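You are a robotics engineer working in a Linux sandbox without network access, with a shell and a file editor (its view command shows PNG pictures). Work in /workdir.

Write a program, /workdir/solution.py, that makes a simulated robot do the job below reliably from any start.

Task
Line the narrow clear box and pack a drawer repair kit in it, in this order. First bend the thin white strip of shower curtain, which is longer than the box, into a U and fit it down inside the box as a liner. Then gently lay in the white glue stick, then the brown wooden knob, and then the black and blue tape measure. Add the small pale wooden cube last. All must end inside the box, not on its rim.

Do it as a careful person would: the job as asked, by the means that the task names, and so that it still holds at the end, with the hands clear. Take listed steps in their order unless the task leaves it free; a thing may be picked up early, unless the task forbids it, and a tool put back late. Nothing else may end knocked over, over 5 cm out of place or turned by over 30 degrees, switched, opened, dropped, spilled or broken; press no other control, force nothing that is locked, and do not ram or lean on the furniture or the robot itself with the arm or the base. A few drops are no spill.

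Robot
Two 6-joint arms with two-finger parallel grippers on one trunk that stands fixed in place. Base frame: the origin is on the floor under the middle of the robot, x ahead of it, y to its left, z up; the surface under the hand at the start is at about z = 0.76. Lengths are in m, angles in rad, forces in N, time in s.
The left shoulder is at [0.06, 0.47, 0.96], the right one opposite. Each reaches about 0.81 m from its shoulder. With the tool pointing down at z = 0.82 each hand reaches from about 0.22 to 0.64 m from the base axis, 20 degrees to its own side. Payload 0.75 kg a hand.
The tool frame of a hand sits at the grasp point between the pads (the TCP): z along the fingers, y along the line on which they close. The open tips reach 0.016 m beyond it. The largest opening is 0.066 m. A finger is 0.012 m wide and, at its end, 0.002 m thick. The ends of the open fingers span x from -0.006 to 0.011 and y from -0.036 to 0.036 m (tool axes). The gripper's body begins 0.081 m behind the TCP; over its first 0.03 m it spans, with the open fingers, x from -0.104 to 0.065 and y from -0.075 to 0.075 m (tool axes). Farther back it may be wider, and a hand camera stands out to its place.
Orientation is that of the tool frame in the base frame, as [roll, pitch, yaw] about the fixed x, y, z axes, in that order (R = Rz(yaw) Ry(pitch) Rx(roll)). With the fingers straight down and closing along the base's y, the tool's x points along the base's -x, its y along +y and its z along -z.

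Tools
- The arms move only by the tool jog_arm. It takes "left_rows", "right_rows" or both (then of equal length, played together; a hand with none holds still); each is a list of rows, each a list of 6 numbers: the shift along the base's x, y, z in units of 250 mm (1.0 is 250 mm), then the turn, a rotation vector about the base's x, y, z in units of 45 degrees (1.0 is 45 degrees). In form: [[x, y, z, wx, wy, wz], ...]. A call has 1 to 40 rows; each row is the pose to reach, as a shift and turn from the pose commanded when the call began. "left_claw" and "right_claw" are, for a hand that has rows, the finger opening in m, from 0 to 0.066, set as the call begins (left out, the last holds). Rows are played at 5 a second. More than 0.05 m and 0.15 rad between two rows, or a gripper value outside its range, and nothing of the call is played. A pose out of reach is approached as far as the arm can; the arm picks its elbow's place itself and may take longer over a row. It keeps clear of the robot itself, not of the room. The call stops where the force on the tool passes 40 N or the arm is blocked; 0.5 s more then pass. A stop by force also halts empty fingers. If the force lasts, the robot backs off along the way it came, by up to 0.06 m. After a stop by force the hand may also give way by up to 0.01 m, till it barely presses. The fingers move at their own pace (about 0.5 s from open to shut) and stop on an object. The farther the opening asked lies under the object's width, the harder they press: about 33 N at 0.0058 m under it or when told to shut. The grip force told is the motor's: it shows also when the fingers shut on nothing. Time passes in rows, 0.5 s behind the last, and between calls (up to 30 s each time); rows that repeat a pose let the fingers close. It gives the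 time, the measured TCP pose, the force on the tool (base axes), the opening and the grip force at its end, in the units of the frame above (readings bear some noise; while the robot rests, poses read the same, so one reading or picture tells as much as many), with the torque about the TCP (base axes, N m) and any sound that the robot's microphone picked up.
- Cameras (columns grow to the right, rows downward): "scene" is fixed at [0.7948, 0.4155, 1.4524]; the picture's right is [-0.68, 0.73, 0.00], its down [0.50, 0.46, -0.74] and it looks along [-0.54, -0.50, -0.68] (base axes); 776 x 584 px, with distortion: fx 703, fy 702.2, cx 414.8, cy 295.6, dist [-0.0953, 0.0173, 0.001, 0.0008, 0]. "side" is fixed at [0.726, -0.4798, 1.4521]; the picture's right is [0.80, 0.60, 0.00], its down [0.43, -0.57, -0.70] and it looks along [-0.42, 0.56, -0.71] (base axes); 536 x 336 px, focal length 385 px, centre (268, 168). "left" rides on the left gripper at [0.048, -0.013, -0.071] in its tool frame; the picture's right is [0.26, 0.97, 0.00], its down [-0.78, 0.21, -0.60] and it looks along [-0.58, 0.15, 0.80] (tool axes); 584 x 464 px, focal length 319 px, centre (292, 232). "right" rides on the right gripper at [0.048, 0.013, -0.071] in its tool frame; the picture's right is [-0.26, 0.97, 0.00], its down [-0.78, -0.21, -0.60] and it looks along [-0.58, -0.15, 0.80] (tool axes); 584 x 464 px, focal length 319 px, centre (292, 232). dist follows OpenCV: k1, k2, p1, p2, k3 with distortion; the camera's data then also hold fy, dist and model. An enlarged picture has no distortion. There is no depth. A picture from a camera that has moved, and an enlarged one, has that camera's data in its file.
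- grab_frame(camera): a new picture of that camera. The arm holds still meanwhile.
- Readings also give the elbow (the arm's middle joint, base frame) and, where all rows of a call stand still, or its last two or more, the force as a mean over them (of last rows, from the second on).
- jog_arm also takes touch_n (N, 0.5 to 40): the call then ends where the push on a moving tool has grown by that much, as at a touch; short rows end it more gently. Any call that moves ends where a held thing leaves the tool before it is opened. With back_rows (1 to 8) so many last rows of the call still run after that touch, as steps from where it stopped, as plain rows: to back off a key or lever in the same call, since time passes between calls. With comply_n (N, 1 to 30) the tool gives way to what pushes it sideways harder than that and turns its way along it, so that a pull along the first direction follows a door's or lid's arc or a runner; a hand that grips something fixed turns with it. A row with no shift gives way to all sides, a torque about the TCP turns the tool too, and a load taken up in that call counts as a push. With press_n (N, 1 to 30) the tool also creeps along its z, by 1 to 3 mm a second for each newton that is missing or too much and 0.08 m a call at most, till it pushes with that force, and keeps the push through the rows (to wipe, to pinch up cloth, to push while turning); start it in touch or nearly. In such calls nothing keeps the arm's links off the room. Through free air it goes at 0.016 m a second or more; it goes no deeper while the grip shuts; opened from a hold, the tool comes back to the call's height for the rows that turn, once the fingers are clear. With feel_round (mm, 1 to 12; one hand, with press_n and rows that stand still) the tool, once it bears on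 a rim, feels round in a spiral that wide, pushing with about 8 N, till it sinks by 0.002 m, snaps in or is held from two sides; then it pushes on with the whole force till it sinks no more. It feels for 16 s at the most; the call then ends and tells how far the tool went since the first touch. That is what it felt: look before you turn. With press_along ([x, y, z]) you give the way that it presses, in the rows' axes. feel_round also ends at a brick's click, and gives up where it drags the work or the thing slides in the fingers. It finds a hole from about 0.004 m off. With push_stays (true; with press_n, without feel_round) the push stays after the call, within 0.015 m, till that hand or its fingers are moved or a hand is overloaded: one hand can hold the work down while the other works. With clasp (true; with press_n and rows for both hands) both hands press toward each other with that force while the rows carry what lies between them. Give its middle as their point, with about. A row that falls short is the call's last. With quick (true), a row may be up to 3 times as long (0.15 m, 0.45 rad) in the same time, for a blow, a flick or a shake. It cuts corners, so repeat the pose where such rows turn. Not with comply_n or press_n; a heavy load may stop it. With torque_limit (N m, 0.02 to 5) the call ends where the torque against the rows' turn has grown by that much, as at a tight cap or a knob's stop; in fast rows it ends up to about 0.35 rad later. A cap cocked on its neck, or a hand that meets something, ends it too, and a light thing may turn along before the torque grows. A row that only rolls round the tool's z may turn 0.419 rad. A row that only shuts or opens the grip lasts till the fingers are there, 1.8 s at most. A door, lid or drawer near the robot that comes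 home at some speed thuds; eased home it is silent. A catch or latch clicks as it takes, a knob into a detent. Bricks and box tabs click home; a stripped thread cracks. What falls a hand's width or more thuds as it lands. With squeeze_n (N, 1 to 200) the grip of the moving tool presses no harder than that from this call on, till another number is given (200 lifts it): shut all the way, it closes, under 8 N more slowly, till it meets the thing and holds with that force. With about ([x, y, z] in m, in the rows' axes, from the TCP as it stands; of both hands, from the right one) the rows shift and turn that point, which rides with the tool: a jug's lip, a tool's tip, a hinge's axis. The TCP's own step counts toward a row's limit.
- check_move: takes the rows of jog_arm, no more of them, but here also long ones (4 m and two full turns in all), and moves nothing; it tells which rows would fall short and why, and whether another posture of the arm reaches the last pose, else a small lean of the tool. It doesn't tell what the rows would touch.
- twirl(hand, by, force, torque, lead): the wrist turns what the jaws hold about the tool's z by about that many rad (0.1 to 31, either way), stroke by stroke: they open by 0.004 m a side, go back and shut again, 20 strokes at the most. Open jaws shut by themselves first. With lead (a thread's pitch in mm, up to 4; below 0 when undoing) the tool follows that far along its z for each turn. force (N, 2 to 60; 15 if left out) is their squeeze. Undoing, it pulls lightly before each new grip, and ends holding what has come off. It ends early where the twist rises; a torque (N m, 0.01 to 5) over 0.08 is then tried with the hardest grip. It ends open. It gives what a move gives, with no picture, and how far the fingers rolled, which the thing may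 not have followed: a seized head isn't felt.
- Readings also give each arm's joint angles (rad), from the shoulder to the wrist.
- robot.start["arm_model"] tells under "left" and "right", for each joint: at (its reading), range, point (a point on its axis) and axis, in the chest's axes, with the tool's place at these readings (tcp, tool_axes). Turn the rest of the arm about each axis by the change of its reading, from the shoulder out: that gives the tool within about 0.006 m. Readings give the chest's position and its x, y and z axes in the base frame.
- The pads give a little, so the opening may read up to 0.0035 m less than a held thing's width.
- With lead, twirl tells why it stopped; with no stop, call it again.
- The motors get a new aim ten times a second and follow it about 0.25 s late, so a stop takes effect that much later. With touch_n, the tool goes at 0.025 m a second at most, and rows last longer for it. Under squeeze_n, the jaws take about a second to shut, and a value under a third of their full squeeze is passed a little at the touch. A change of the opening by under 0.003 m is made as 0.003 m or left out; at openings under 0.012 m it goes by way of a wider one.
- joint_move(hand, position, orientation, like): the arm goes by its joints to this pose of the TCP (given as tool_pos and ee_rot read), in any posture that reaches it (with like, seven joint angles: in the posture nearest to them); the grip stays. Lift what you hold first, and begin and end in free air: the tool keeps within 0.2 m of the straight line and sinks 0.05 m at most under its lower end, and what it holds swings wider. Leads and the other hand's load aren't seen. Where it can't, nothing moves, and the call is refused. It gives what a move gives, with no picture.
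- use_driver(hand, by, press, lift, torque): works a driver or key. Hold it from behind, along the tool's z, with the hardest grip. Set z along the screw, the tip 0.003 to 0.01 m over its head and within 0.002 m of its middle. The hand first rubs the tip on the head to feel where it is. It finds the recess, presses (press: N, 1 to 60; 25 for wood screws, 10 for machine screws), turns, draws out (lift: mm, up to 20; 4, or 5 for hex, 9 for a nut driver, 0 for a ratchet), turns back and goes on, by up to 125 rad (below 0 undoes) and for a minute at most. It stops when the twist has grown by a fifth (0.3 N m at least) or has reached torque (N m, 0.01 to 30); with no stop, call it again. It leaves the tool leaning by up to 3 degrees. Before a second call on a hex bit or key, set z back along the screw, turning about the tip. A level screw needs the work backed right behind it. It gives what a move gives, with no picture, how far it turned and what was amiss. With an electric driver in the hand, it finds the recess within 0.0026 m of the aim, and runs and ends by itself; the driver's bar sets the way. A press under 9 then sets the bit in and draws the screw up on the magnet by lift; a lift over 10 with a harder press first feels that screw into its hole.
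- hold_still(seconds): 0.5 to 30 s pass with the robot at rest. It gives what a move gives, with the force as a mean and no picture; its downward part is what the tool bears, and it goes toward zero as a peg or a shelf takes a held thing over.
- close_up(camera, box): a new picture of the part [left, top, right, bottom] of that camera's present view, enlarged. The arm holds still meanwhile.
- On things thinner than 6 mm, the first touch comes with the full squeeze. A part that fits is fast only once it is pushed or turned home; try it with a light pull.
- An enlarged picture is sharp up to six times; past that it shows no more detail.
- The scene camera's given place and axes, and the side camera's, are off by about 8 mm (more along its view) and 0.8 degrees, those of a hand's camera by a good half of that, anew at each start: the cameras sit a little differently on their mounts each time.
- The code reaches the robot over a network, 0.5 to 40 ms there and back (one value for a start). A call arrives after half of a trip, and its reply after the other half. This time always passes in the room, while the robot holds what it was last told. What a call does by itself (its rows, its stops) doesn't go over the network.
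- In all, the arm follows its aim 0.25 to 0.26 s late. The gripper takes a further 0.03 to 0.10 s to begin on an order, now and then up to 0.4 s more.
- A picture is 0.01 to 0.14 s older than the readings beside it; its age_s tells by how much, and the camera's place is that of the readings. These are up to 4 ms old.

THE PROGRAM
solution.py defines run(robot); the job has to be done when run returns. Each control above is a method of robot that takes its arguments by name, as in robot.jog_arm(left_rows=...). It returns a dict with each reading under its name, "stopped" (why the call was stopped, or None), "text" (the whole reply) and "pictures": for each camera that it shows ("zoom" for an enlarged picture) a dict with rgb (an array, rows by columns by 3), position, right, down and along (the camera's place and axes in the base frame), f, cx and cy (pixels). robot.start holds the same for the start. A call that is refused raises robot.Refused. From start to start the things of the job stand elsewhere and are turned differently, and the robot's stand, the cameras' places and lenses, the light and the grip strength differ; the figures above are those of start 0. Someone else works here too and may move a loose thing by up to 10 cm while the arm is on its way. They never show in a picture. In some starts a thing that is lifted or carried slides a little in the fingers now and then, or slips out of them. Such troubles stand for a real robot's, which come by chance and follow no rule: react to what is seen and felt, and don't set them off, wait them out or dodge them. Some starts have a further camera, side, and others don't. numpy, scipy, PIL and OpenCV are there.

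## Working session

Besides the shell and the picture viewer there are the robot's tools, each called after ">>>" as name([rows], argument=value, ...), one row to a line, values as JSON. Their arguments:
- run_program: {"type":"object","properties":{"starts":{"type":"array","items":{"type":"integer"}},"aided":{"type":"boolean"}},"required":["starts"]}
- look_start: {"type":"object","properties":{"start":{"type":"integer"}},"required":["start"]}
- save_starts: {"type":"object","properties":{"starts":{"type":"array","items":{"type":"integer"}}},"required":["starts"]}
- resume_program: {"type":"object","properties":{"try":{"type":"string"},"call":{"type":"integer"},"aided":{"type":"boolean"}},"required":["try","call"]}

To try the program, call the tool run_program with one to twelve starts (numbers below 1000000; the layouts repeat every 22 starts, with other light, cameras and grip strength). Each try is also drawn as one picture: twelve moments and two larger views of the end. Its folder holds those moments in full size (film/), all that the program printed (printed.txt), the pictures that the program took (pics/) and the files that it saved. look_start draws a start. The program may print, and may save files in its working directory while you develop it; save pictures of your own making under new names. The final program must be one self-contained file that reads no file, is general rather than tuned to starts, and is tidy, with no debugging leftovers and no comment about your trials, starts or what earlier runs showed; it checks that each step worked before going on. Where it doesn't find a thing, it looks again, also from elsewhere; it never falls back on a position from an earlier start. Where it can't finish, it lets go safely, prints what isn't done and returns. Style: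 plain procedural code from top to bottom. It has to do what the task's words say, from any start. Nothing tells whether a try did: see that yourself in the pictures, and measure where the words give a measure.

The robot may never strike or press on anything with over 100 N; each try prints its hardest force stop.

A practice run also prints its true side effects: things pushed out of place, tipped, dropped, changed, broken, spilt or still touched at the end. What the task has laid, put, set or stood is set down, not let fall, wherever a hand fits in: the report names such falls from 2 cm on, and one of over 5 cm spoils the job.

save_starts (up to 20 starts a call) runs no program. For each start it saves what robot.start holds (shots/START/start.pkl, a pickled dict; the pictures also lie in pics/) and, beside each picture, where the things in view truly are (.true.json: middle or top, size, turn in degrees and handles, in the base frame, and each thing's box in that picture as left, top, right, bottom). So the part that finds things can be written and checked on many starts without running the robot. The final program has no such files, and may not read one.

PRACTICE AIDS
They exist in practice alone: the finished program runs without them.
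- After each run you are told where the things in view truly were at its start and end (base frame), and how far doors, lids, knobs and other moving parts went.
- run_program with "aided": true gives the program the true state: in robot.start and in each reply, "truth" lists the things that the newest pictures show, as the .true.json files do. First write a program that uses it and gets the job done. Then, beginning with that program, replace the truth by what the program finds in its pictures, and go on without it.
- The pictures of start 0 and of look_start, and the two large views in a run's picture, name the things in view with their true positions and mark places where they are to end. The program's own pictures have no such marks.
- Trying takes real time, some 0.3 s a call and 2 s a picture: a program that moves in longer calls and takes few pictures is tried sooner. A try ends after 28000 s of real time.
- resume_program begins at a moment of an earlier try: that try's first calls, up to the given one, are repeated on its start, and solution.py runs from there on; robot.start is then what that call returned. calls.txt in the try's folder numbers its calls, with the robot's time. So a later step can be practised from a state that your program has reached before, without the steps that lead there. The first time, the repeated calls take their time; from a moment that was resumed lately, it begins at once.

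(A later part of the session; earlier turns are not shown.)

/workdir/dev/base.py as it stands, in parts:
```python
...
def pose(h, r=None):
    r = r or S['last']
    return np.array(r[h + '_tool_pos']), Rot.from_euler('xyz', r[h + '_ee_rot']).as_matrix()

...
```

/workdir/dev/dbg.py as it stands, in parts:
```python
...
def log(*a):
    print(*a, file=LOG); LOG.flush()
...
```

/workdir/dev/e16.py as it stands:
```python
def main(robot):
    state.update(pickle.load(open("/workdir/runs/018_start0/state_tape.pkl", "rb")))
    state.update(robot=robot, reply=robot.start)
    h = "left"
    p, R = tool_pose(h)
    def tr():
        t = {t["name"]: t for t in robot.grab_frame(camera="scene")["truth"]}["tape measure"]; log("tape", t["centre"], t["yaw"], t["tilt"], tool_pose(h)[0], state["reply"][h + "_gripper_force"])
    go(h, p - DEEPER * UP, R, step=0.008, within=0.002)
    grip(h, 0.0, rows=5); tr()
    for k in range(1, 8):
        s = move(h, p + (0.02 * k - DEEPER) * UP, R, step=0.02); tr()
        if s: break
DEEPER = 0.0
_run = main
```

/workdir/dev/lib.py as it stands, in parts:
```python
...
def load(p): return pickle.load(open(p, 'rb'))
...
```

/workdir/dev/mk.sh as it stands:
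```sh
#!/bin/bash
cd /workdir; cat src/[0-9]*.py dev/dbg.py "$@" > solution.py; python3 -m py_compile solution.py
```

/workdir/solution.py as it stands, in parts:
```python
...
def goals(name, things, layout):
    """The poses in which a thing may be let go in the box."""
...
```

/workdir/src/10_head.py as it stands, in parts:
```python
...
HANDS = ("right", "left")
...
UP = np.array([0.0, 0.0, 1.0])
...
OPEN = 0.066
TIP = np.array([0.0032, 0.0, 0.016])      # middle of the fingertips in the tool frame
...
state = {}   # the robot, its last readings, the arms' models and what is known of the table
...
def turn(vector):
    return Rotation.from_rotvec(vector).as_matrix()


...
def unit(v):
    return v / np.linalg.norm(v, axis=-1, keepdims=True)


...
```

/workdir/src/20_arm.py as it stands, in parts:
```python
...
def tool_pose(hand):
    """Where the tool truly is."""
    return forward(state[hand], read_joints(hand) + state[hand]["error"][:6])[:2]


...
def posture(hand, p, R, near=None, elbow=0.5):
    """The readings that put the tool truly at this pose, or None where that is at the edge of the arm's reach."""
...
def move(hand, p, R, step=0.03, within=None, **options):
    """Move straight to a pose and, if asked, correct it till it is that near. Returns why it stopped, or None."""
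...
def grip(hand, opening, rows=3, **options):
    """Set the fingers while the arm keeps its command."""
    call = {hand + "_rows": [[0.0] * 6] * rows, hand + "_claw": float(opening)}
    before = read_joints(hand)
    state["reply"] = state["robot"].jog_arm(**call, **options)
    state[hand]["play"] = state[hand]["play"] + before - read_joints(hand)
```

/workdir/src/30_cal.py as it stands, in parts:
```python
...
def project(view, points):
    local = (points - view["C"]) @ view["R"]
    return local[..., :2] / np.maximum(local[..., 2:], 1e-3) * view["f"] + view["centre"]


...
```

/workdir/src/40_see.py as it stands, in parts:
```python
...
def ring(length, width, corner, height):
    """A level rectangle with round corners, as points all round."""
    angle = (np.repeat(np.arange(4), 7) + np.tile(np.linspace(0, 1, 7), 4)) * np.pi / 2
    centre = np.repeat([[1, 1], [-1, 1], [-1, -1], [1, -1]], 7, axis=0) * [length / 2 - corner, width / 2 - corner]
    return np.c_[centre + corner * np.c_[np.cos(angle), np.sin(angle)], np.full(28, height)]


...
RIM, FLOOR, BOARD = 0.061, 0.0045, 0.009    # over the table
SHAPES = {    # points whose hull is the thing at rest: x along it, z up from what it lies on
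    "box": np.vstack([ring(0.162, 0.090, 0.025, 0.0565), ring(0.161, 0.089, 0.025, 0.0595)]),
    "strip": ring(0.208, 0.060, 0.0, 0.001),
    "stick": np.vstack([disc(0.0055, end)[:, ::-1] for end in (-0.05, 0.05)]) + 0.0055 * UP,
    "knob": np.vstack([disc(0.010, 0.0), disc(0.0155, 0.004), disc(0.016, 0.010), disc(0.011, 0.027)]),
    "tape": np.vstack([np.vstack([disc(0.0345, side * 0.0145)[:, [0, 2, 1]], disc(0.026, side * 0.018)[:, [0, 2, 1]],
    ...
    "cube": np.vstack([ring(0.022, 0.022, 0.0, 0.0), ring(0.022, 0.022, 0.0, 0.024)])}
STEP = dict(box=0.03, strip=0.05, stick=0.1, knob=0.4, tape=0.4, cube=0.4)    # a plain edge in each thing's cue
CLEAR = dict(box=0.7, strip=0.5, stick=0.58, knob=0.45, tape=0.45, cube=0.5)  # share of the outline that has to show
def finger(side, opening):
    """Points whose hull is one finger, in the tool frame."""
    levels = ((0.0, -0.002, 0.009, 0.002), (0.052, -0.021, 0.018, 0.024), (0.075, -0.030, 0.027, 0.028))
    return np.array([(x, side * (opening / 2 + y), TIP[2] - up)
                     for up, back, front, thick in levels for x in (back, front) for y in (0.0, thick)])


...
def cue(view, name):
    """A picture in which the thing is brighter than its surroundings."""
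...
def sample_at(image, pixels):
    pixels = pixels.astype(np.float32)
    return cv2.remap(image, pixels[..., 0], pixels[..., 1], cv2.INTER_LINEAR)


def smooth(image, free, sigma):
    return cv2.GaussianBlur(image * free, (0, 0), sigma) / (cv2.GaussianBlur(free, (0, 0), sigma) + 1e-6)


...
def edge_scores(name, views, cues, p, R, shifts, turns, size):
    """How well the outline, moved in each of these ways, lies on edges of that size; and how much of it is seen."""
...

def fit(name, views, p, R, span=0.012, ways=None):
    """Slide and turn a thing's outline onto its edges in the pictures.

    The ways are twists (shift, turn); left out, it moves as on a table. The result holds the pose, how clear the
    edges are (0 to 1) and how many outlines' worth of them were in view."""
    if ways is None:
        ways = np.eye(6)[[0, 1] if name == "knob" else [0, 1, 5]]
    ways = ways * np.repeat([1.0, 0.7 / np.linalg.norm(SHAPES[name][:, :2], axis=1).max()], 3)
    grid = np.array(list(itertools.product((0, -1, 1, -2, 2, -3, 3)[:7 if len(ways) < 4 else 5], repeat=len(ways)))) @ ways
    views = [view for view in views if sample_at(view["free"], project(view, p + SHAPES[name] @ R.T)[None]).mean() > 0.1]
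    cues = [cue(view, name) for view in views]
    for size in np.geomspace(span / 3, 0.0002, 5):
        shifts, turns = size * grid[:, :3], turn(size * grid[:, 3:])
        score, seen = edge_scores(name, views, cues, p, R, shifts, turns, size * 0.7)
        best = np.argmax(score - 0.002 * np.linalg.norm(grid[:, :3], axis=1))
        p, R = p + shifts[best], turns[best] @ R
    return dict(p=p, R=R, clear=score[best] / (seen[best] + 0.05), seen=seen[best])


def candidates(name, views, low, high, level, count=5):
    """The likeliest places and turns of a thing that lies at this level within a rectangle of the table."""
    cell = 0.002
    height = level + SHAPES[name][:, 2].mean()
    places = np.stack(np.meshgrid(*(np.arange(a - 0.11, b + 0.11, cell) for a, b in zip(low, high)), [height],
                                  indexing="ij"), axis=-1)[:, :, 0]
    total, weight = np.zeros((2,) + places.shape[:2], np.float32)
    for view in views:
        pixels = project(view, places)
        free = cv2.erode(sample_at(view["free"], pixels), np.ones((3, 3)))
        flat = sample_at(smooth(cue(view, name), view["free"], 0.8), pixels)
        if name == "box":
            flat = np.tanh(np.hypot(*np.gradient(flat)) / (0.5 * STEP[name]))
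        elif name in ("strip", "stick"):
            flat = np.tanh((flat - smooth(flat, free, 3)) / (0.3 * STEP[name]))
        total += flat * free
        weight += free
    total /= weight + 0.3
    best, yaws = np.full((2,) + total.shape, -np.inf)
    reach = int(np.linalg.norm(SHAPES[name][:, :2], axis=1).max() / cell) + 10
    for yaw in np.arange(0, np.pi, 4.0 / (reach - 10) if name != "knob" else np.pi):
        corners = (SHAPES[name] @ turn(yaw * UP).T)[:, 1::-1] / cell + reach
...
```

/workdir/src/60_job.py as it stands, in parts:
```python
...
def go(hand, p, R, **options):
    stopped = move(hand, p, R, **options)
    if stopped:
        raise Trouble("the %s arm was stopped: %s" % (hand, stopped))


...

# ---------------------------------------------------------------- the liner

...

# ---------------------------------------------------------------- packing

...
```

>>> resume_program(try="018_start0", call=226, aided=true)

```text
start 0: the program ran to its end; ended at 263 s after 9 calls; force stops 0; side effects: none; picture: runs/020_start0/film.png
truly, at the start (base frame, m): shower curtain scrap middle [0.37, -0.2, 0.761], its own corners [[0.264, -0.178, 0.76], [0.268, -0.238, 0.76], [0.476, -0.222, 0.76], [0.472, -0.162, 0.76]], 100% lying open; ring box top [0.4, 0.0, 0.764], turned -90.0 degrees; glue stick middle [0.28, 0.0, 0.774], turned 0.0 degrees; old wooden knob middle [0.42, 0.259, 0.773], turned -31.0 degrees; tape measure middle [0.333, 0.239, 0.793], turned -162.0 degrees; wooden block middle [0.459, -0.262, 0.772], turned -40.0 degrees; ring box middle [0.4, 0.0, 0.79], turned -90.0 degrees; trial board middle [0.28, 0.0, 0.764], turned -90.0 degrees; gem cluster middle [0.524, -0.178, 0.763], turned -15.0 degrees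; gem cluster middle [0.552, -0.116, 0.763], turned -70.0 degrees; clear gem middle [0.528, 0.063, 0.767], turned -137.0 degrees; clear gem middle [0.549, 0.047, 0.767], turned -8.0 degrees; gem cluster middle [0.537, -0.337, 0.763], turned 40.0 degrees; clear gem middle [0.536, 0.088, 0.767], turned 155.0 degrees; white dish middle [0.555, 0.075, 0.773], turned -90.0 degrees; clear gem middle [0.557, 0.071, 0.767], turned -133.0 degrees
truly, at the end (base frame, m): shower curtain scrap middle [0.384, -0.195, 0.762], its own corners [[0.28, -0.169, 0.76], [0.282, -0.229, 0.76], [0.484, -0.219, 0.772], [0.483, -0.161, 0.76]], 100% lying open; ring box top [0.399, -0.002, 0.764], turned -91.0 degrees; glue stick middle [0.381, -0.014, 0.769], turned 0.0 degrees; old wooden knob middle [0.404, -0.043, 0.777], turned -17.0 degrees; tape measure middle [0.35, 0.231, 0.793], turned -161.0 degrees; wooden block middle [0.459, -0.262, 0.772], turned -40.0 degrees; ring box middle [0.399, -0.002, 0.79], turned -91.0 degrees; orange gem middle [0.53, 0.242, 0.767], turned 91.0 degrees; black gem middle [0.532, 0.205, 0.767], turned 67.0 degrees; black gem middle [0.552, 0.231, 0.767], turned -136.0 degrees; blue dish middle [0.555, 0.225, 0.773], turned -90.0 degrees; orange gem middle [0.559, 0.209, 0.767], turned -83.0 degrees; blue gem middle [0.563, 0.252, 0.767], turned -90.0 degrees; black gem middle [0.579, 0.223, 0.767], turned 165.0 degrees; clear gem middle [0.536, 0.088, 0.767], turned 155.0 degrees; trial board middle [0.278, -0.007, 0.764], turned -90.0 degrees
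```

```bash
cd /workdir && cut -c1-200 runs/020_start0/log.txt
```

```text
  move l [0.338 0.235 0.038] err [ 0.7 -0.8  0.6] 0.2 F [-8.  6. -3.] gap 0.056 #1 
  grip l 0.0000 gap 0.0315 #2
tape [0.333, 0.236, 0.794] -164.0 0 [0.3397 0.234  0.8152] 32.3
  move l [0.338 0.235 0.058] err [ 1.  -1.9  3.2] 0.8 F [ -2.   2. -13.] gap 0.0315 #4 
tape [0.334, 0.235, 0.816] -163.0 1 [0.34   0.2332 0.8376] 33.1
  move l [0.338 0.235 0.078] err [ 1.2 -1.4  0.9] 0.6 F [ -1.   1. -14.] gap 0.0315 #6 
tape [0.334, 0.236, 0.834] -164.0 1 [0.3403 0.2337 0.8552] 33.3
STOP call 8 stopped in row 1 (left hand): the held thing left the tool; the commanded pose is now the measured one | left joints allow a turn about the tool's z of: [4.014, -1.92] stopped in row 1 (le
  move l [0.338 0.235 0.098] err [ 1.  -1.9  3.8] 0.3 F [-0.  0. -0.] gap 0.0 #8 stopped in row 1 (left hand): the held thing left the tool; the commanded pose is now the measured one
tape [0.35, 0.231, 0.793] -161.0 1 [0.3401 0.2332 0.8782] 23.5
END 262.8
```

```bash
cd /workdir && sed -i 's/^DEEPER = 0.0/DEEPER = 0.02/' dev/e16.py && dev/mk.sh dev/e16.py
```

```text
(no output)
```

>>> resume_program(try="018_start0", call=226, aided=true)

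```text
start 0: the program ran to its end; ended at 268 s after 18 calls; force stops 0; side effects: tape measure is still touched; picture: runs/021_start0/film.png
truly, at the start (base frame, m): shower curtain scrap middle [0.37, -0.2, 0.761], its own corners [[0.264, -0.178, 0.76], [0.268, -0.238, 0.76], [0.476, -0.222, 0.76], [0.472, -0.162, 0.76]], 100% lying open; ring box top [0.4, 0.0, 0.764], turned -90.0 degrees; glue stick middle [0.28, 0.0, 0.774], turned 0.0 degrees; old wooden knob middle [0.42, 0.259, 0.773], turned -31.0 degrees; tape measure middle [0.333, 0.239, 0.793], turned -162.0 degrees; wooden block middle [0.459, -0.262, 0.772], turned -40.0 degrees; ring box middle [0.4, 0.0, 0.79], turned -90.0 degrees; trial board middle [0.28, 0.0, 0.764], turned -90.0 degrees; gem cluster middle [0.524, -0.178, 0.763], turned -15.0 degrees; gem cluster middle [0.552, -0.116, 0.763], turned -70.0 degrees; clear gem middle [0.528, 0.063, 0.767], turned -137.0 degrees; clear gem middle [0.549, 0.047, 0.767], turned -8.0 degrees; gem cluster middle [0.537, -0.337, 0.763], turned 40.0 degrees; clear gem middle [0.536, 0.088, 0.767], turned 155.0 degrees; white dish middle [0.555, 0.075, 0.773], turned -90.0 degrees; clear gem middle [0.557, 0.071, 0.767], turned -133.0 degrees
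truly, at the end (base frame, m): shower curtain scrap middle [0.384, -0.195, 0.762], its own corners [[0.28, -0.169, 0.76], [0.282, -0.229, 0.76], [0.484, -0.219, 0.772], [0.483, -0.161, 0.76]], 100% lying open; ring box top [0.399, -0.002, 0.764], turned -91.0 degrees; glue stick middle [0.381, -0.014, 0.769], turned 0.0 degrees; old wooden knob middle [0.404, -0.043, 0.777], turned -17.0 degrees; tape measure middle [0.334, 0.237, 0.934], turned -162.0 degrees; wooden block middle [0.459, -0.262, 0.772], turned -40.0 degrees; ring box middle [0.399, -0.002, 0.79], turned -91.0 degrees; orange gem middle [0.53, 0.242, 0.767], turned 91.0 degrees; black gem middle [0.532, 0.205, 0.767], turned 67.0 degrees; black gem middle [0.552, 0.231, 0.767], turned -136.0 degrees; blue dish middle [0.555, 0.225, 0.773], turned -90.0 degrees; orange gem middle [0.559, 0.209, 0.767], turned -83.0 degrees; blue gem middle [0.563, 0.252, 0.767], turned -90.0 degrees; black gem middle [0.579, 0.223, 0.767], turned 165.0 degrees; clear gem middle [0.536, 0.088, 0.767], turned 155.0 degrees; trial board middle [0.278, -0.007, 0.764], turned -90.0 degrees
```

```bash
cd /workdir && cut -c1-160 runs/021_start0/log.txt
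```

```text
  move l [0.338 0.235 0.018] err [-0.1 -0.1 -0.2] 0.3 F [ 2. -2.  6.] gap 0.056 #2 
  grip l 0.0000 gap 0.0315 #3
tape [0.333, 0.238, 0.793] -163.0 0 [0.3389 0.2355 0.7938] 33.1
  move l [0.338 0.235 0.038] err [-0.8 -0.  -4. ] 0.6 F [  1.  -0. -14.] gap 0.0315 #5 
tape [0.333, 0.238, 0.81] -162.0 0 [0.3383 0.2351 0.8104] 33.3
  move l [0.338 0.235 0.058] err [-0.4  0.8 -0.1] 0.3 F [ -2.   0. -14.] gap 0.0315 #7 
tape [0.333, 0.238, 0.834] -162.0 0 [0.3387 0.2359 0.8343] 32.9
  move l [0.338 0.235 0.078] err [ 1.2  0.5 -0.3] 0.4 F [ -1.   2. -14.] gap 0.0315 #9 
tape [0.334, 0.238, 0.854] -162.0 1 [0.3403 0.2356 0.8541] 32.8
  move l [0.338 0.235 0.098] err [ 0.7 -0.1  0.4] 0.2 F [  1.   1. -14.] gap 0.0315 #11 
tape [0.334, 0.237, 0.874] -162.0 1 [0.3398 0.235  0.8747] 32.8
  move l [0.338 0.235 0.118] err [ 0.5 -0.8 -0.7] 0.2 F [ -2.  -1. -13.] gap 0.0315 #13 
tape [0.334, 0.236, 0.894] -163.0 0 [0.3396 0.2343 0.8937] 33.4
  move l [0.338 0.235 0.138] err [-0.6  0.8  0. ] 0.1 F [ -1.   0. -14.] gap 0.0315 #15 
tape [0.333, 0.238, 0.914] -162.0 0 [0.3385 0.2359 0.9144] 33.3
  move l [0.338 0.235 0.158] err [ 0.4 -0.2  0.3] 0.3 F [  0.   0. -12.] gap 0.0315 #17 
tape [0.334, 0.237, 0.934] -162.0 0 [0.3395 0.2349 0.9346] 33.0
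END 267.5
```

```bash
cd /workdir && cat > dev/e16.py <<'EOF'
def main(robot):
    state.update(pickle.load(open("/workdir/runs/018_start0/state_tape.pkl", "rb")))
    state.update(robot=robot, reply=robot.start)
    h = "left"
    p, R = tool_pose(h)
    def tr():
        t = {t["name"]: t for t in robot.grab_frame(camera="scene")["truth"]}["tape measure"]; log("tape", t["centre"], t["yaw"], t["tilt"], tool_pose(h)[0], state["reply"][h + "_gripper_force"]); return t
    c0 = np.array([0.333, 0.239, 0.793]); p0 = p.copy()
    for deeper in (0.01, 0.0, 0.0, 0.0, 0.005, 0.01):
        log("DEEPER", deeper)
        t = tr()
        if t["tilt"] > 10: break
        p = p0 + (np.array(t["centre"]) - c0) * [1, 1, 0]
        go(h, p - deeper * UP, R, step=0.008, within=0.002)
        grip(h, 0.0, rows=5)
        s = move(h, p + (0.10 - deeper) * UP, R, step=0.02); tr()
        if not s: s = move(h, p + (0.002 - deeper) * UP, R, step=0.02, within=0.002)
        grip(h, 0.06, rows=4)
_run = main
EOF
dev/mk.sh dev/e16.py
```

```text
(no output)
```

>>> resume_program(try="018_start0", call=226, aided=true)

```text
start 0: the program ran to its end; ended at 315 s after 57 calls; force stops 0; side effects: none; picture: runs/022_start0/film.png
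truly, at the start (base frame, m): shower curtain scrap middle [0.37, -0.2, 0.761], its own corners [[0.264, -0.178, 0.76], [0.268, -0.238, 0.76], [0.476, -0.222, 0.76], [0.472, -0.162, 0.76]], 100% lying open; ring box top [0.4, 0.0, 0.764], turned -90.0 degrees; glue stick middle [0.28, 0.0, 0.774], turned 0.0 degrees; old wooden knob middle [0.42, 0.259, 0.773], turned -31.0 degrees; tape measure middle [0.333, 0.239, 0.793], turned -162.0 degrees; wooden block middle [0.459, -0.262, 0.772], turned -40.0 degrees; ring box middle [0.4, 0.0, 0.79], turned -90.0 degrees; trial board middle [0.28, 0.0, 0.764], turned -90.0 degrees; gem cluster middle [0.524, -0.178, 0.763], turned -15.0 degrees; gem cluster middle [0.552, -0.116, 0.763], turned -70.0 degrees; clear gem middle [0.528, 0.063, 0.767], turned -137.0 degrees; clear gem middle [0.549, 0.047, 0.767], turned -8.0 degrees; gem cluster middle [0.537, -0.337, 0.763], turned 40.0 degrees; clear gem middle [0.536, 0.088, 0.767], turned 155.0 degrees; white dish middle [0.555, 0.075, 0.773], turned -90.0 degrees; clear gem middle [0.557, 0.071, 0.767], turned -133.0 degrees
truly, at the end (base frame, m): shower curtain scrap middle [0.384, -0.195, 0.762], its own corners [[0.28, -0.169, 0.76], [0.282, -0.229, 0.76], [0.484, -0.219, 0.772], [0.483, -0.161, 0.76]], 100% lying open; ring box top [0.399, -0.002, 0.764], turned -91.0 degrees; glue stick middle [0.381, -0.014, 0.769], turned 0.0 degrees; old wooden knob middle [0.404, -0.043, 0.777], turned -17.0 degrees; tape measure middle [0.335, 0.223, 0.793], turned -164.0 degrees; wooden block middle [0.459, -0.262, 0.772], turned -40.0 degrees; ring box middle [0.399, -0.002, 0.79], turned -91.0 degrees; orange gem middle [0.53, 0.242, 0.767], turned 91.0 degrees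; black gem middle [0.532, 0.205, 0.767], turned 67.0 degrees; black gem middle [0.552, 0.231, 0.767], turned -136.0 degrees; blue dish middle [0.555, 0.225, 0.773], turned -90.0 degrees; orange gem middle [0.559, 0.209, 0.767], turned -83.0 degrees; blue gem middle [0.563, 0.252, 0.767], turned -90.0 degrees; trial board middle [0.278, -0.007, 0.764], turned -90.0 degrees; clear gem middle [0.536, 0.088, 0.767], turned 155.0 degrees; black gem middle [0.579, 0.223, 0.767], turned 165.0 degrees
```

```bash
cd /workdir && grep -v "^  grip" runs/022_start0/log.txt | cut -c1-130
```

```text
DEEPER 0.01
tape [0.333, 0.239, 0.793] -162.0 1 [0.3391 0.2351 0.8144] 0.0
  move l [0.338 0.235 0.028] err [-0.1  1.5 -0.9] 0.5 F [0. 2. 4.] gap 0.056 #3 
  move l [0.338 0.235 0.128] err [ 0.2 -1.4 -4.5] 0.4 F [  0.   0. -14.] gap 0.0315 #5 
tape [0.333, 0.236, 0.89] -163.0 1 [0.3393 0.2337 0.8999] 33.3
  move l [0.338 0.235 0.03 ] err [ 2.5 -1.5  2.7] 0.7 F [ 7. -5. 28.] gap 0.0315 #11 
DEEPER 0.0
tape [0.336, 0.236, 0.793] -163.0 1 [0.3343 0.2377 0.7978] 0.1
  move l [0.341 0.232 0.038] err [ 0.7  0.8 -0.8] 0.4 F [ -0.  -0. -10.] gap 0.0595 #15 
  move l [0.341 0.232 0.138] err [-0.7 -2.6 -3.7] 0.2 F [  1.   2. -13.] gap 0.0315 #17 
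tape [0.333, 0.231, 0.89] -164.0 0 [0.3414 0.2295 0.9107] 32.7
STOP call 19 stopped in row 4 (left hand): the held thing left the tool; the commanded pose is now the measured one | left joints 
  move l [0.341 0.232 0.04 ] err [ 0.8  0.8 27.1] 0.6 F [ 1. -1.  1.] gap 0.0 #19 stopped in row 4 (left hand): the held thing lef
DEEPER 0.0
tape [0.335, 0.229, 0.793] -165.0 1 [0.3428 0.233  0.8436] 0.1
  move l [0.34  0.225 0.038] err [-1.6  0.6 -0.9] 0.4 F [-7.  8.  5.] gap 0.0598 #22 
  move l [0.34  0.225 0.138] err [ 1.  -0.9 -4.9] 0.5 F [  0.  -0. -13.] gap 0.0315 #24 
tape [0.337, 0.227, 0.89] -164.0 0 [0.3421 0.2242 0.9095] 32.8
  move l [0.34  0.225 0.04 ] err [-0.2  0.2 -1.5] 0.2 F [ -1.   2. -14.] gap 0.0315 #28 
DEEPER 0.0
tape [0.334, 0.226, 0.793] -163.0 1 [0.3417 0.2233 0.8184] 0.1
  move l [0.339 0.222 0.038] err [0.  0.3 0.1] 0.2 F [ 2. -1.  4.] gap 0.0595 #33 
  move l [0.339 0.222 0.138] err [-0.3  1.1 -5.9] 0.9 F [  0.  -0. -14.] gap 0.0315 #35 
tape [0.334, 0.225, 0.888] -163.0 0 [0.3398 0.2232 0.9085] 32.9
  move l [0.339 0.222 0.04 ] err [-0.   1.3 -0.6] 0.2 F [-8.  7.  2.] gap 0.0315 #38 
DEEPER 0.005
tape [0.335, 0.225, 0.793] -163.0 1 [0.3422 0.2229 0.8165] 0.1
  move l [0.34  0.221 0.033] err [1.  0.8 1.5] 0.2 F [-7.  7.  6.] gap 0.0595 #41 
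  move l [0.34  0.221 0.133] err [ 0.9 -1.7 -3.7] 0.2 F [ -1.   3. -12.] gap 0.0315 #43 
tape [0.335, 0.221, 0.889] -163.0 0 [0.342  0.2194 0.9056] 32.9
  move l [0.34  0.221 0.035] err [-0.6  0.4 -0.5] 0.4 F [-10.   8.   5.] gap 0.0315 #46 
DEEPER 0.01
tape [0.334, 0.224, 0.793] -164.0 1 [0.3415 0.2207 0.8114] 0.1
  move l [0.339 0.22  0.028] err [ 0.3 -0.9  0.6] 0.2 F [ 2. -1.  7.] gap 0.0595 #50 
  move l [0.339 0.22  0.128] err [-0.4 -1.5 -4.2] 0.6 F [ -1.  -1. -13.] gap 0.0315 #52 
tape [0.334, 0.221, 0.89] -164.0 0 [0.3397 0.2186 0.9002] 33.4
  move l [0.339 0.22  0.03 ] err [ 0.4  0.1 -1.4] 0.3 F [-2.  3. -7.] gap 0.0315 #56 
END 315.2
```

```bash
cd /workdir && python3 - <<'EOF'
import re
s=open('src/40_see.py').read()
old=s[s.index('def fit(name'):]
new='''def fit(name, views, p, R, span=0.012, ways=None):
    """Slide and turn a thing's outline onto its edges in the pictures.

    The ways are twists (shift, turn); left out, it moves as on a table. The result holds the pose, how clear the
    edges are (0 to 1) and how many outlines' worth of them were in view."""
    if ways is None:
        ways = np.eye(6)[[0, 1] if name == "knob" and abs(R[2, 2]) > 0.9 else [0, 1, 5]]
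    ways = ways * np.repeat([1.0, 0.7 / np.linalg.norm(SHAPES[name][:, :2], axis=1).max()], 3)
    grid = np.array(list(itertools.product((0, -1, 1, -2, 2, -3, 3)[:7 if len(ways) < 4 else 5], repeat=len(ways)))) @ ways
    views = [view for view in views if sample_at(view["free"], project(view, p + SHAPES[name] @ R.T)[None]).mean() > 0.1]
    cues = [cue(view, name) for view in views]
    for size in np.geomspace(span / 3, 0.0002, 5):
        shifts, turns = size * grid[:, :3], turn(size * grid[:, 3:])
        score, seen = edge_scores(name, views, cues, p, R, shifts, turns, size * 0.7)
        best = np.argmax(score - 0.002 * np.linalg.norm(grid[:, :3], axis=1))
        p, R = p + shifts[best], turns[best] @ R
    return dict(p=p, R=R, clear=score[best] / (seen[best] + 0.05), seen=seen[best])


def candidates(name, views, low, high, level, lie, count=4):
    """The likeliest poses of a thing that lies in this way, at this level, within a rectangle of the table."""
    cell = 0.002
    points = SHAPES[name] @ lie.T
    foot = np.r_[points[:, :2].mean(axis=0), points[:, 2].min()]
    points = points - foot
    places = np.stack(np.meshgrid(*(np.arange(a - 0.11, b + 0.11, cell) for a, b in zip(low, high)),
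                                  [level + points[:, 2].mean()], indexing="ij"), axis=-1)[:, :, 0]
    total, weight = np.zeros((2,) + places.shape[:2], np.float32)
    for view in views:
        pixels = project(view, places)
        free = cv2.erode(sample_at(view["free"], pixels), np.ones((3, 3)))
        flat = sample_at(smooth(cue(view, name), view["free"], 0.8), pixels)
        if name == "box":
            flat = np.tanh(np.hypot(*np.gradient(flat)) / (0.5 * STEP[name]))
        elif name in ("strip", "stick"):
            flat = np.tanh((flat - smooth(flat, free, 3)) / (0.3 * STEP[name]))
        total += flat * free
        weight += free
    total /= weight + 0.3
    best, yaws = np.full((2,) + total.shape, -np.inf)
    reach = int(np.linalg.norm(points[:, :2], axis=1).max() / cell) + 10
    for yaw in np.arange(0, np.pi if lie[2, 2] > 0.9 else 2 * np.pi, 4.0 / (reach - 10)):
        corners = (points @ turn(yaw * UP).T)[:, 1::-1] / cell + reach
        shape = np.zeros((2 * reach + 1,) * 2, np.float32)
        cv2.fillConvexPoly(shape, cv2.convexHull((16 * corners).astype(np.int32)), 1.0, shift=4)
        if name == "box":
            shape = np.hypot(*np.gradient(cv2.GaussianBlur(shape, (0, 0), 1)))
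        score = cv2.filter2D(total, -1, shape - cv2.GaussianBlur(shape, (0, 0), 4))
        best, yaws = np.maximum(best, score), np.where(score > best, yaw, yaws)
    inside = np.all((places[..., :2] >= low) & (places[..., :2] <= high), axis=-1)
    peaks = np.argwhere(inside & (best == ndimage.maximum_filter(best, 9)))
    peaks = peaks[np.argsort(-best[tuple(peaks.T)])[:count]]
    return [(np.r_[places[i, j, :2], level] - turn(yaws[i, j] * UP) @ foot, turn(yaws[i, j] * UP) @ lie) for i, j in peaks]


def middle(name, thing):
    return thing["p"] + thing["R"] @ SHAPES[name].mean(axis=0)


def over_box(point):
    box = state["things"].get("box")
    return box is not None and np.all(np.abs((point - box["p"]) @ box["R"])[:2] < [0.07, 0.035])


def settle(name, views, found):
    """Fit a thing anew at the level of what it lies on: the box's floor, the wooden board or the table."""
    points = found["p"] + SHAPES[name] @ found["R"].T
    centre, level = middle(name, found), state["table"]
    if name in ("box", "strip"):
        return found
    if over_box(centre):
        level += FLOOR
    else:
        around = points + 0.008 * unit((points - centre) * [1, 1, 0] + 1e-9)
        around[:, 2] = level + BOARD
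        pixels = [project(view, around)[None] for view in views]
        wood = [sample_at(cue(view, "cube"), each) - 0.5 for view, each in zip(views, pixels)]
        level += BOARD * (np.sum(wood * np.array([sample_at(view["free"], each) for view, each in zip(views, pixels)])) > 0)
    rise = level - points[:, 2].min()
    return fit(name, views, found["p"] + rise * UP, found["R"]) if abs(rise) > 0.001 else found


def shows(name, found):
    return found["clear"] > CLEAR[name] and found["seen"] > 0.3


def merit(found):
    return found["clear"] * found["seen"] / (found["seen"] + 0.3)


def find(name, views, low=(0.2, -0.56), high=(0.6, 0.46)):
    """The thing's pose within a rectangle of the table, or None where these pictures don't show it."""
    levels = state["table"] + np.array([0.0, BOARD] if name == "stick" else [0.0])
    lies = [np.eye(3)] + [FALLEN[name]] * (name in FALLEN) if name in FALLEN else [np.eye(3)]
    fits = [fit(name, views, p, R) for level in levels for lie in lies
            for p, R in candidates(name, views, low, high, level, lie)]
    fits = [settle(name, views, found) for found in fits if found["clear"] > 0.8 * CLEAR[name]]
    return max((found for found in fits if shows(name, found) and found["seen"] > 0.6), key=merit, default=None)
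'''
new=new.replace('lies = [np.eye(3)] + [FALLEN[name]] * (name in FALLEN) if name in FALLEN else [np.eye(3)]','lies = [np.eye(3), FALLEN[name]] if name in FALLEN else [np.eye(3)]')
s=s.replace(old,new)
s=s.replace('STEP = dict(box','FALLEN = dict(knob=turn([0, 1.83, 0]), tape=turn([np.pi / 2, 0, 0]))          # how these lie when they have toppled\nSTEP = dict(box')
open('src/40_see.py','w').write(s)
EOF
cat > src/50_plan.py <<'EOF'


# ---------------------------------------------------------------- planning grips

LEANS = (0.15, 0.3, 0.0, 0.45, -0.15, 0.6, -0.3, 0.75, -0.45, -0.6)
GRIPS = {   # width in the fingers, opening on the way to it, the grip's height on the thing and depth in the fingers
    "stick": dict(width=0.010, opening=0.030, height=0.0055, depth=0.003, yaw=0.0, leans=LEANS),
    "knob": dict(width=0.021, opening=0.043, height=0.026, depth=0.009, yaw=0.0, leans=LEANS),
    "tape": dict(width=0.032, opening=0.056, height=0.045, depth=0.017, yaw=0.0, leans=LEANS),
    "cube": dict(width=0.022, opening=0.044, height=0.015, depth=0.009, yaw=0.0, leans=LEANS),
    "fallen knob": dict(width=0.021, opening=0.046, height=0.026, depth=0.006, yaw=0.0, leans=(1.15, -1.15, 1.3, -1.3)),
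    "fallen tape": dict(width=0.058, opening=OPEN, height=0.057, depth=0.005, yaw=np.pi / 2, leans=(0.9, -0.9, 1.05, -1.05))}
TURNS = dict(stick=2, knob=24, tape=2, cube=4)      # the kit in its order, and how many turns of each look alike
RELEASE = 0.007     # the fingers open by this much to let go
TRAVEL = 0.13       # height of the fingertips over the table on their way
BODY = [((-0.025, -0.075, -0.078), (0.025, 0.075, -0.078)), ((0.02, -0.035, -0.073), (0.058, 0.035, -0.073)),
        ((0.065, -0.035, -0.11), (0.065, 0.035, -0.083)), ((-0.098, -0.023, -0.089), (-0.02, 0.023, -0.089)),
        ((-0.118, -0.023, -0.13), (-0.118, 0.023, -0.11))]      # faces of the rail, the camera and the housing
FACES = {name: np.unique(ConvexHull(points).equations.round(5), axis=0) for name, points in dict(
    {name: SHAPES[name] for name in TURNS}, box=np.vstack([ring(0.162, 0.090, 0.024, RIM), ring(0.162, 0.090, 0.024, 0.0)]),
    hollow=np.vstack([ring(0.131, 0.058, 0.014, -0.01), ring(0.160, 0.092, 0.023, 2 * RIM - FLOOR)])).items()}


def hand_points(opening):
    """Points all over the hand, in the tool frame."""
    parts = [np.mgrid[tuple(slice(a, b + 1e-6, (b - a) / np.ceil((b - a) / 0.008) if b > a else 1)
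                            for a, b in zip(*face))].reshape(3, -1).T for face in BODY]
    for side in (-1, 1):
        tip, knee, root = finger(side, opening).reshape(3, 4, 3)
        parts += [np.linspace(tip, knee, 16).reshape(-1, 3), np.linspace(knee, root, 6).reshape(-1, 3)]
    return np.vstack(parts)


def clearance(points, things):
    """For each set of points, how near it comes to these things (up to 0.012 m)."""
    room = np.full(points.shape[:-1], 0.012)
    for name, thing in things.items():
        if name in FACES:
            local = (points - thing["p"]) @ thing["R"]
            near = np.all(np.abs(local) < np.abs(SHAPES[name]).max(axis=0) + 0.012, axis=-1)
            local = np.c_[local[near], np.ones(near.sum())]
            away = (local @ FACES[name].T).max(axis=1)
            if name == "box":
                away = np.maximum(away, -(local @ FACES["hollow"].T).max(axis=1))
            room[near] = np.minimum(room[near], away)
    return room.min(axis=-1)


def tool_axes(yaw, lean=0.0):
    """Fingers down, with the camera's side toward this heading and the hand leaning that way."""
    return turn(yaw * UP) @ turn([0, lean, 0]) @ np.diag([1.0, -1.0, -1.0])


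def make_hold(style, lean):
    """A way to hold a thing: the tool's pose in the thing's own frame, and the fingers' opening on it."""
    R = tool_axes(style["yaw"], lean)
    p = style["height"] * UP - R @ (TIP - style["depth"] * UP)
    p[2] = max(p[2], 0.002 + 0.006 * abs(np.sin(lean)) - (R @ TIP)[2])
    return dict(p=p, R=R, width=style["width"])


def grip_pose(hold, thing):
    """The tool's pose when it holds a thing that has this pose."""
    return thing["p"] + thing["R"] @ hold["p"], thing["R"] @ hold["R"]


def way_out(R):
    """The steepest way up that leaves a thing between the fingers untouched."""
    return unit(UP - R[:, 1] * R[2, 1])


def raised(p, R, height=TRAVEL):
    """This place of the tool, lifted till the fingertips are at least that high over the table."""
    return p + UP * max(0.0, state["table"] + height - (p + R @ TIP)[2])


def strain(hand, p, R):
    """A cost for how far a pose stretches or twists the arm; endless out of reach."""
    if np.linalg.norm(p - 0.2 * R[:, 2] - state[hand]["point"][1]) > 0.605:
        return np.inf
    q = posture(hand, p, R)
    return np.inf if q is None else (max(0.0, 1.0 - q[2]) / 0.25) ** 2 + (q[5] / 2.2) ** 4


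def best_grip(hand, name, hold, choices, opening, things):
    """Of these poses of a thing, the one at which the hand has the most room and ease; and its cost."""
    others = {each: thing for each, thing in things.items() if each != name}
    poses = [grip_pose(hold, choice) for choice in choices]
    shell = hand_points(opening)
    points = np.array([p + shell @ R.T for p, R in poses])
    ways = np.array([way_out(R) for _, R in poses])[:, None]
    room = np.min([clearance(points + rise * ways, others) for rise in (0.0, 0.02, 0.04)], axis=0)
    over = points[..., 2] - state["table"] + np.where(shell[:, 2] < -0.06, -0.008, 0.006)
    room = np.minimum(room, over.min(axis=1))
    costs = np.where(room < -0.002, np.inf, (np.maximum(0.0, 0.008 - room) / 0.002) ** 2)
    costs += [choice.get("cost", 0.0) for choice in choices]
    best = dict(cost=np.inf)
    for k in np.argsort(costs):
        if costs[k] >= best["cost"]:
            break
        p, R = poses[k]
        cost = costs[k] + strain(hand, raised(p, R), R)
        if cost < best["cost"] and strain(hand, p, R) < np.inf:
            best = dict(choices[k], cost=cost, room=room[k])
    return best


def spot(name, things, layout):
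    """Where a thing is to go, in the box's frame: the stick along one wall, the knob at one end, the tape behind
    it, and the cube on the knob, as the floor is full by then."""
    end, side = layout
    if name == "stick":
        return np.array([0.0, side * 0.019, FLOOR + 0.002])
    if name == "knob":
        return np.array([end * 0.039, -side * 0.004, FLOOR])
    knob = (things["knob"]["p"] - things["box"]["p"]) @ things["box"]["R"]
    if name == "tape":
        return np.array([-end * np.clip(0.058 - end * knob[0], 0.016, 0.027), -side * 0.003, FLOOR])
    return knob + 0.027 * UP


def box_goals(name, things, layout):
    """The poses in which a thing may be let go in the box."""
    rolls = dict(stick=np.arange(-0.5, 0.51, 0.1), knob=(-0.24, -0.12, 0.0, 0.12, 0.24)).get(name, (0.0,))
    turns = 24 if name == "cube" else TURNS[name]
    box, centre = things["box"], SHAPES[name][:, 2].mean() * UP
    choices = []
    for yaw, roll in itertools.product(np.arange(turns) * 2 * np.pi / turns, rolls):
        R = box["R"] @ turn(yaw * UP) @ turn([roll, 0, 0])
        choices.append(dict(p=box["p"] + box["R"] @ spot(name, things, layout) + centre - R @ centre + 0.001 * UP, R=R,
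                            cost=(roll / (0.5 if name == "stick" else 0.14)) ** 2))
    return choices


def plan_take(hand, name, style, hold, things):
    thing = things[name]
    choices = [dict(p=thing["p"], R=thing["R"] @ turn(2 * np.pi * k / TURNS[name] * UP)) for k in range(TURNS[name])]
    plans = []
    for share in (1.0, 0.5):
        opening = style["width"] + share * (style["opening"] - style["width"])
        take = best_grip(hand, name, hold, choices, opening, things)
        plans.append(dict(take, opening=opening, cost=take["cost"] + 6 * (1 - share)))
    return min(plans, key=lambda take: take["cost"])


def plan_move(name, things, goals):
    """The hand and the hold with which a thing is best brought from where it lies to one of these goals."""
    style = GRIPS[name if things[name]["R"][2, 2] > 0.7 else "fallen " + name]
    best = dict(cost=np.inf)
    for lean, hand in itertools.product(style["leans"], HANDS):
        cost, hold = ((abs(lean) - style["leans"][0]) / 0.35) ** 2 + (lean < 0), make_hold(style, lean)
        if cost < best["cost"]:
            take = plan_take(hand, name, style, hold, things)
            if cost + take["cost"] < best["cost"]:
                put = best_grip(hand, name, hold, goals, hold["width"] + RELEASE, things)
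                if cost + take["cost"] + put["cost"] < best["cost"]:
                    best = dict(cost=cost + take["cost"] + put["cost"], hand=hand, hold=hold, take=take, put=put)
    return best


def packing_cost(layout):
    """How awkward it would be to put the rest of the kit in, one thing after another."""
    things, total = dict(state["things"]), 0.0
    for name in TURNS:
        if name not in state["packed"]:
            total += min(plan_move(name, things, box_goals(name, things, layout))["cost"], 100.0)
            box = things["box"]
            things[name] = dict(p=box["p"] + box["R"] @ spot(name, things, layout), R=box["R"])
    return total
EOF
python3 - <<'EOF'
s=open('/workdir/src/60_job.py').read()
a=s.index('# ---------------------------------------------------------------- the liner')
b=s.index('# ---------------------------------------------------------------- packing')
open('/workdir/src/60_track.py','w').write(s[:a].rstrip()+'\n')
open('/workdir/src/70_liner.py','w').write('\n\n'+s[a:b].rstrip()+'\n')
open('/workdir/src/80_pack.py','w').write('\n\n'+s[b:])
EOF
rm src/60_job.py; ls src
```

```text
10_head.py
20_arm.py
30_cal.py
40_see.py
50_plan.py
60_track.py
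70_liner.py
80_pack.py
```

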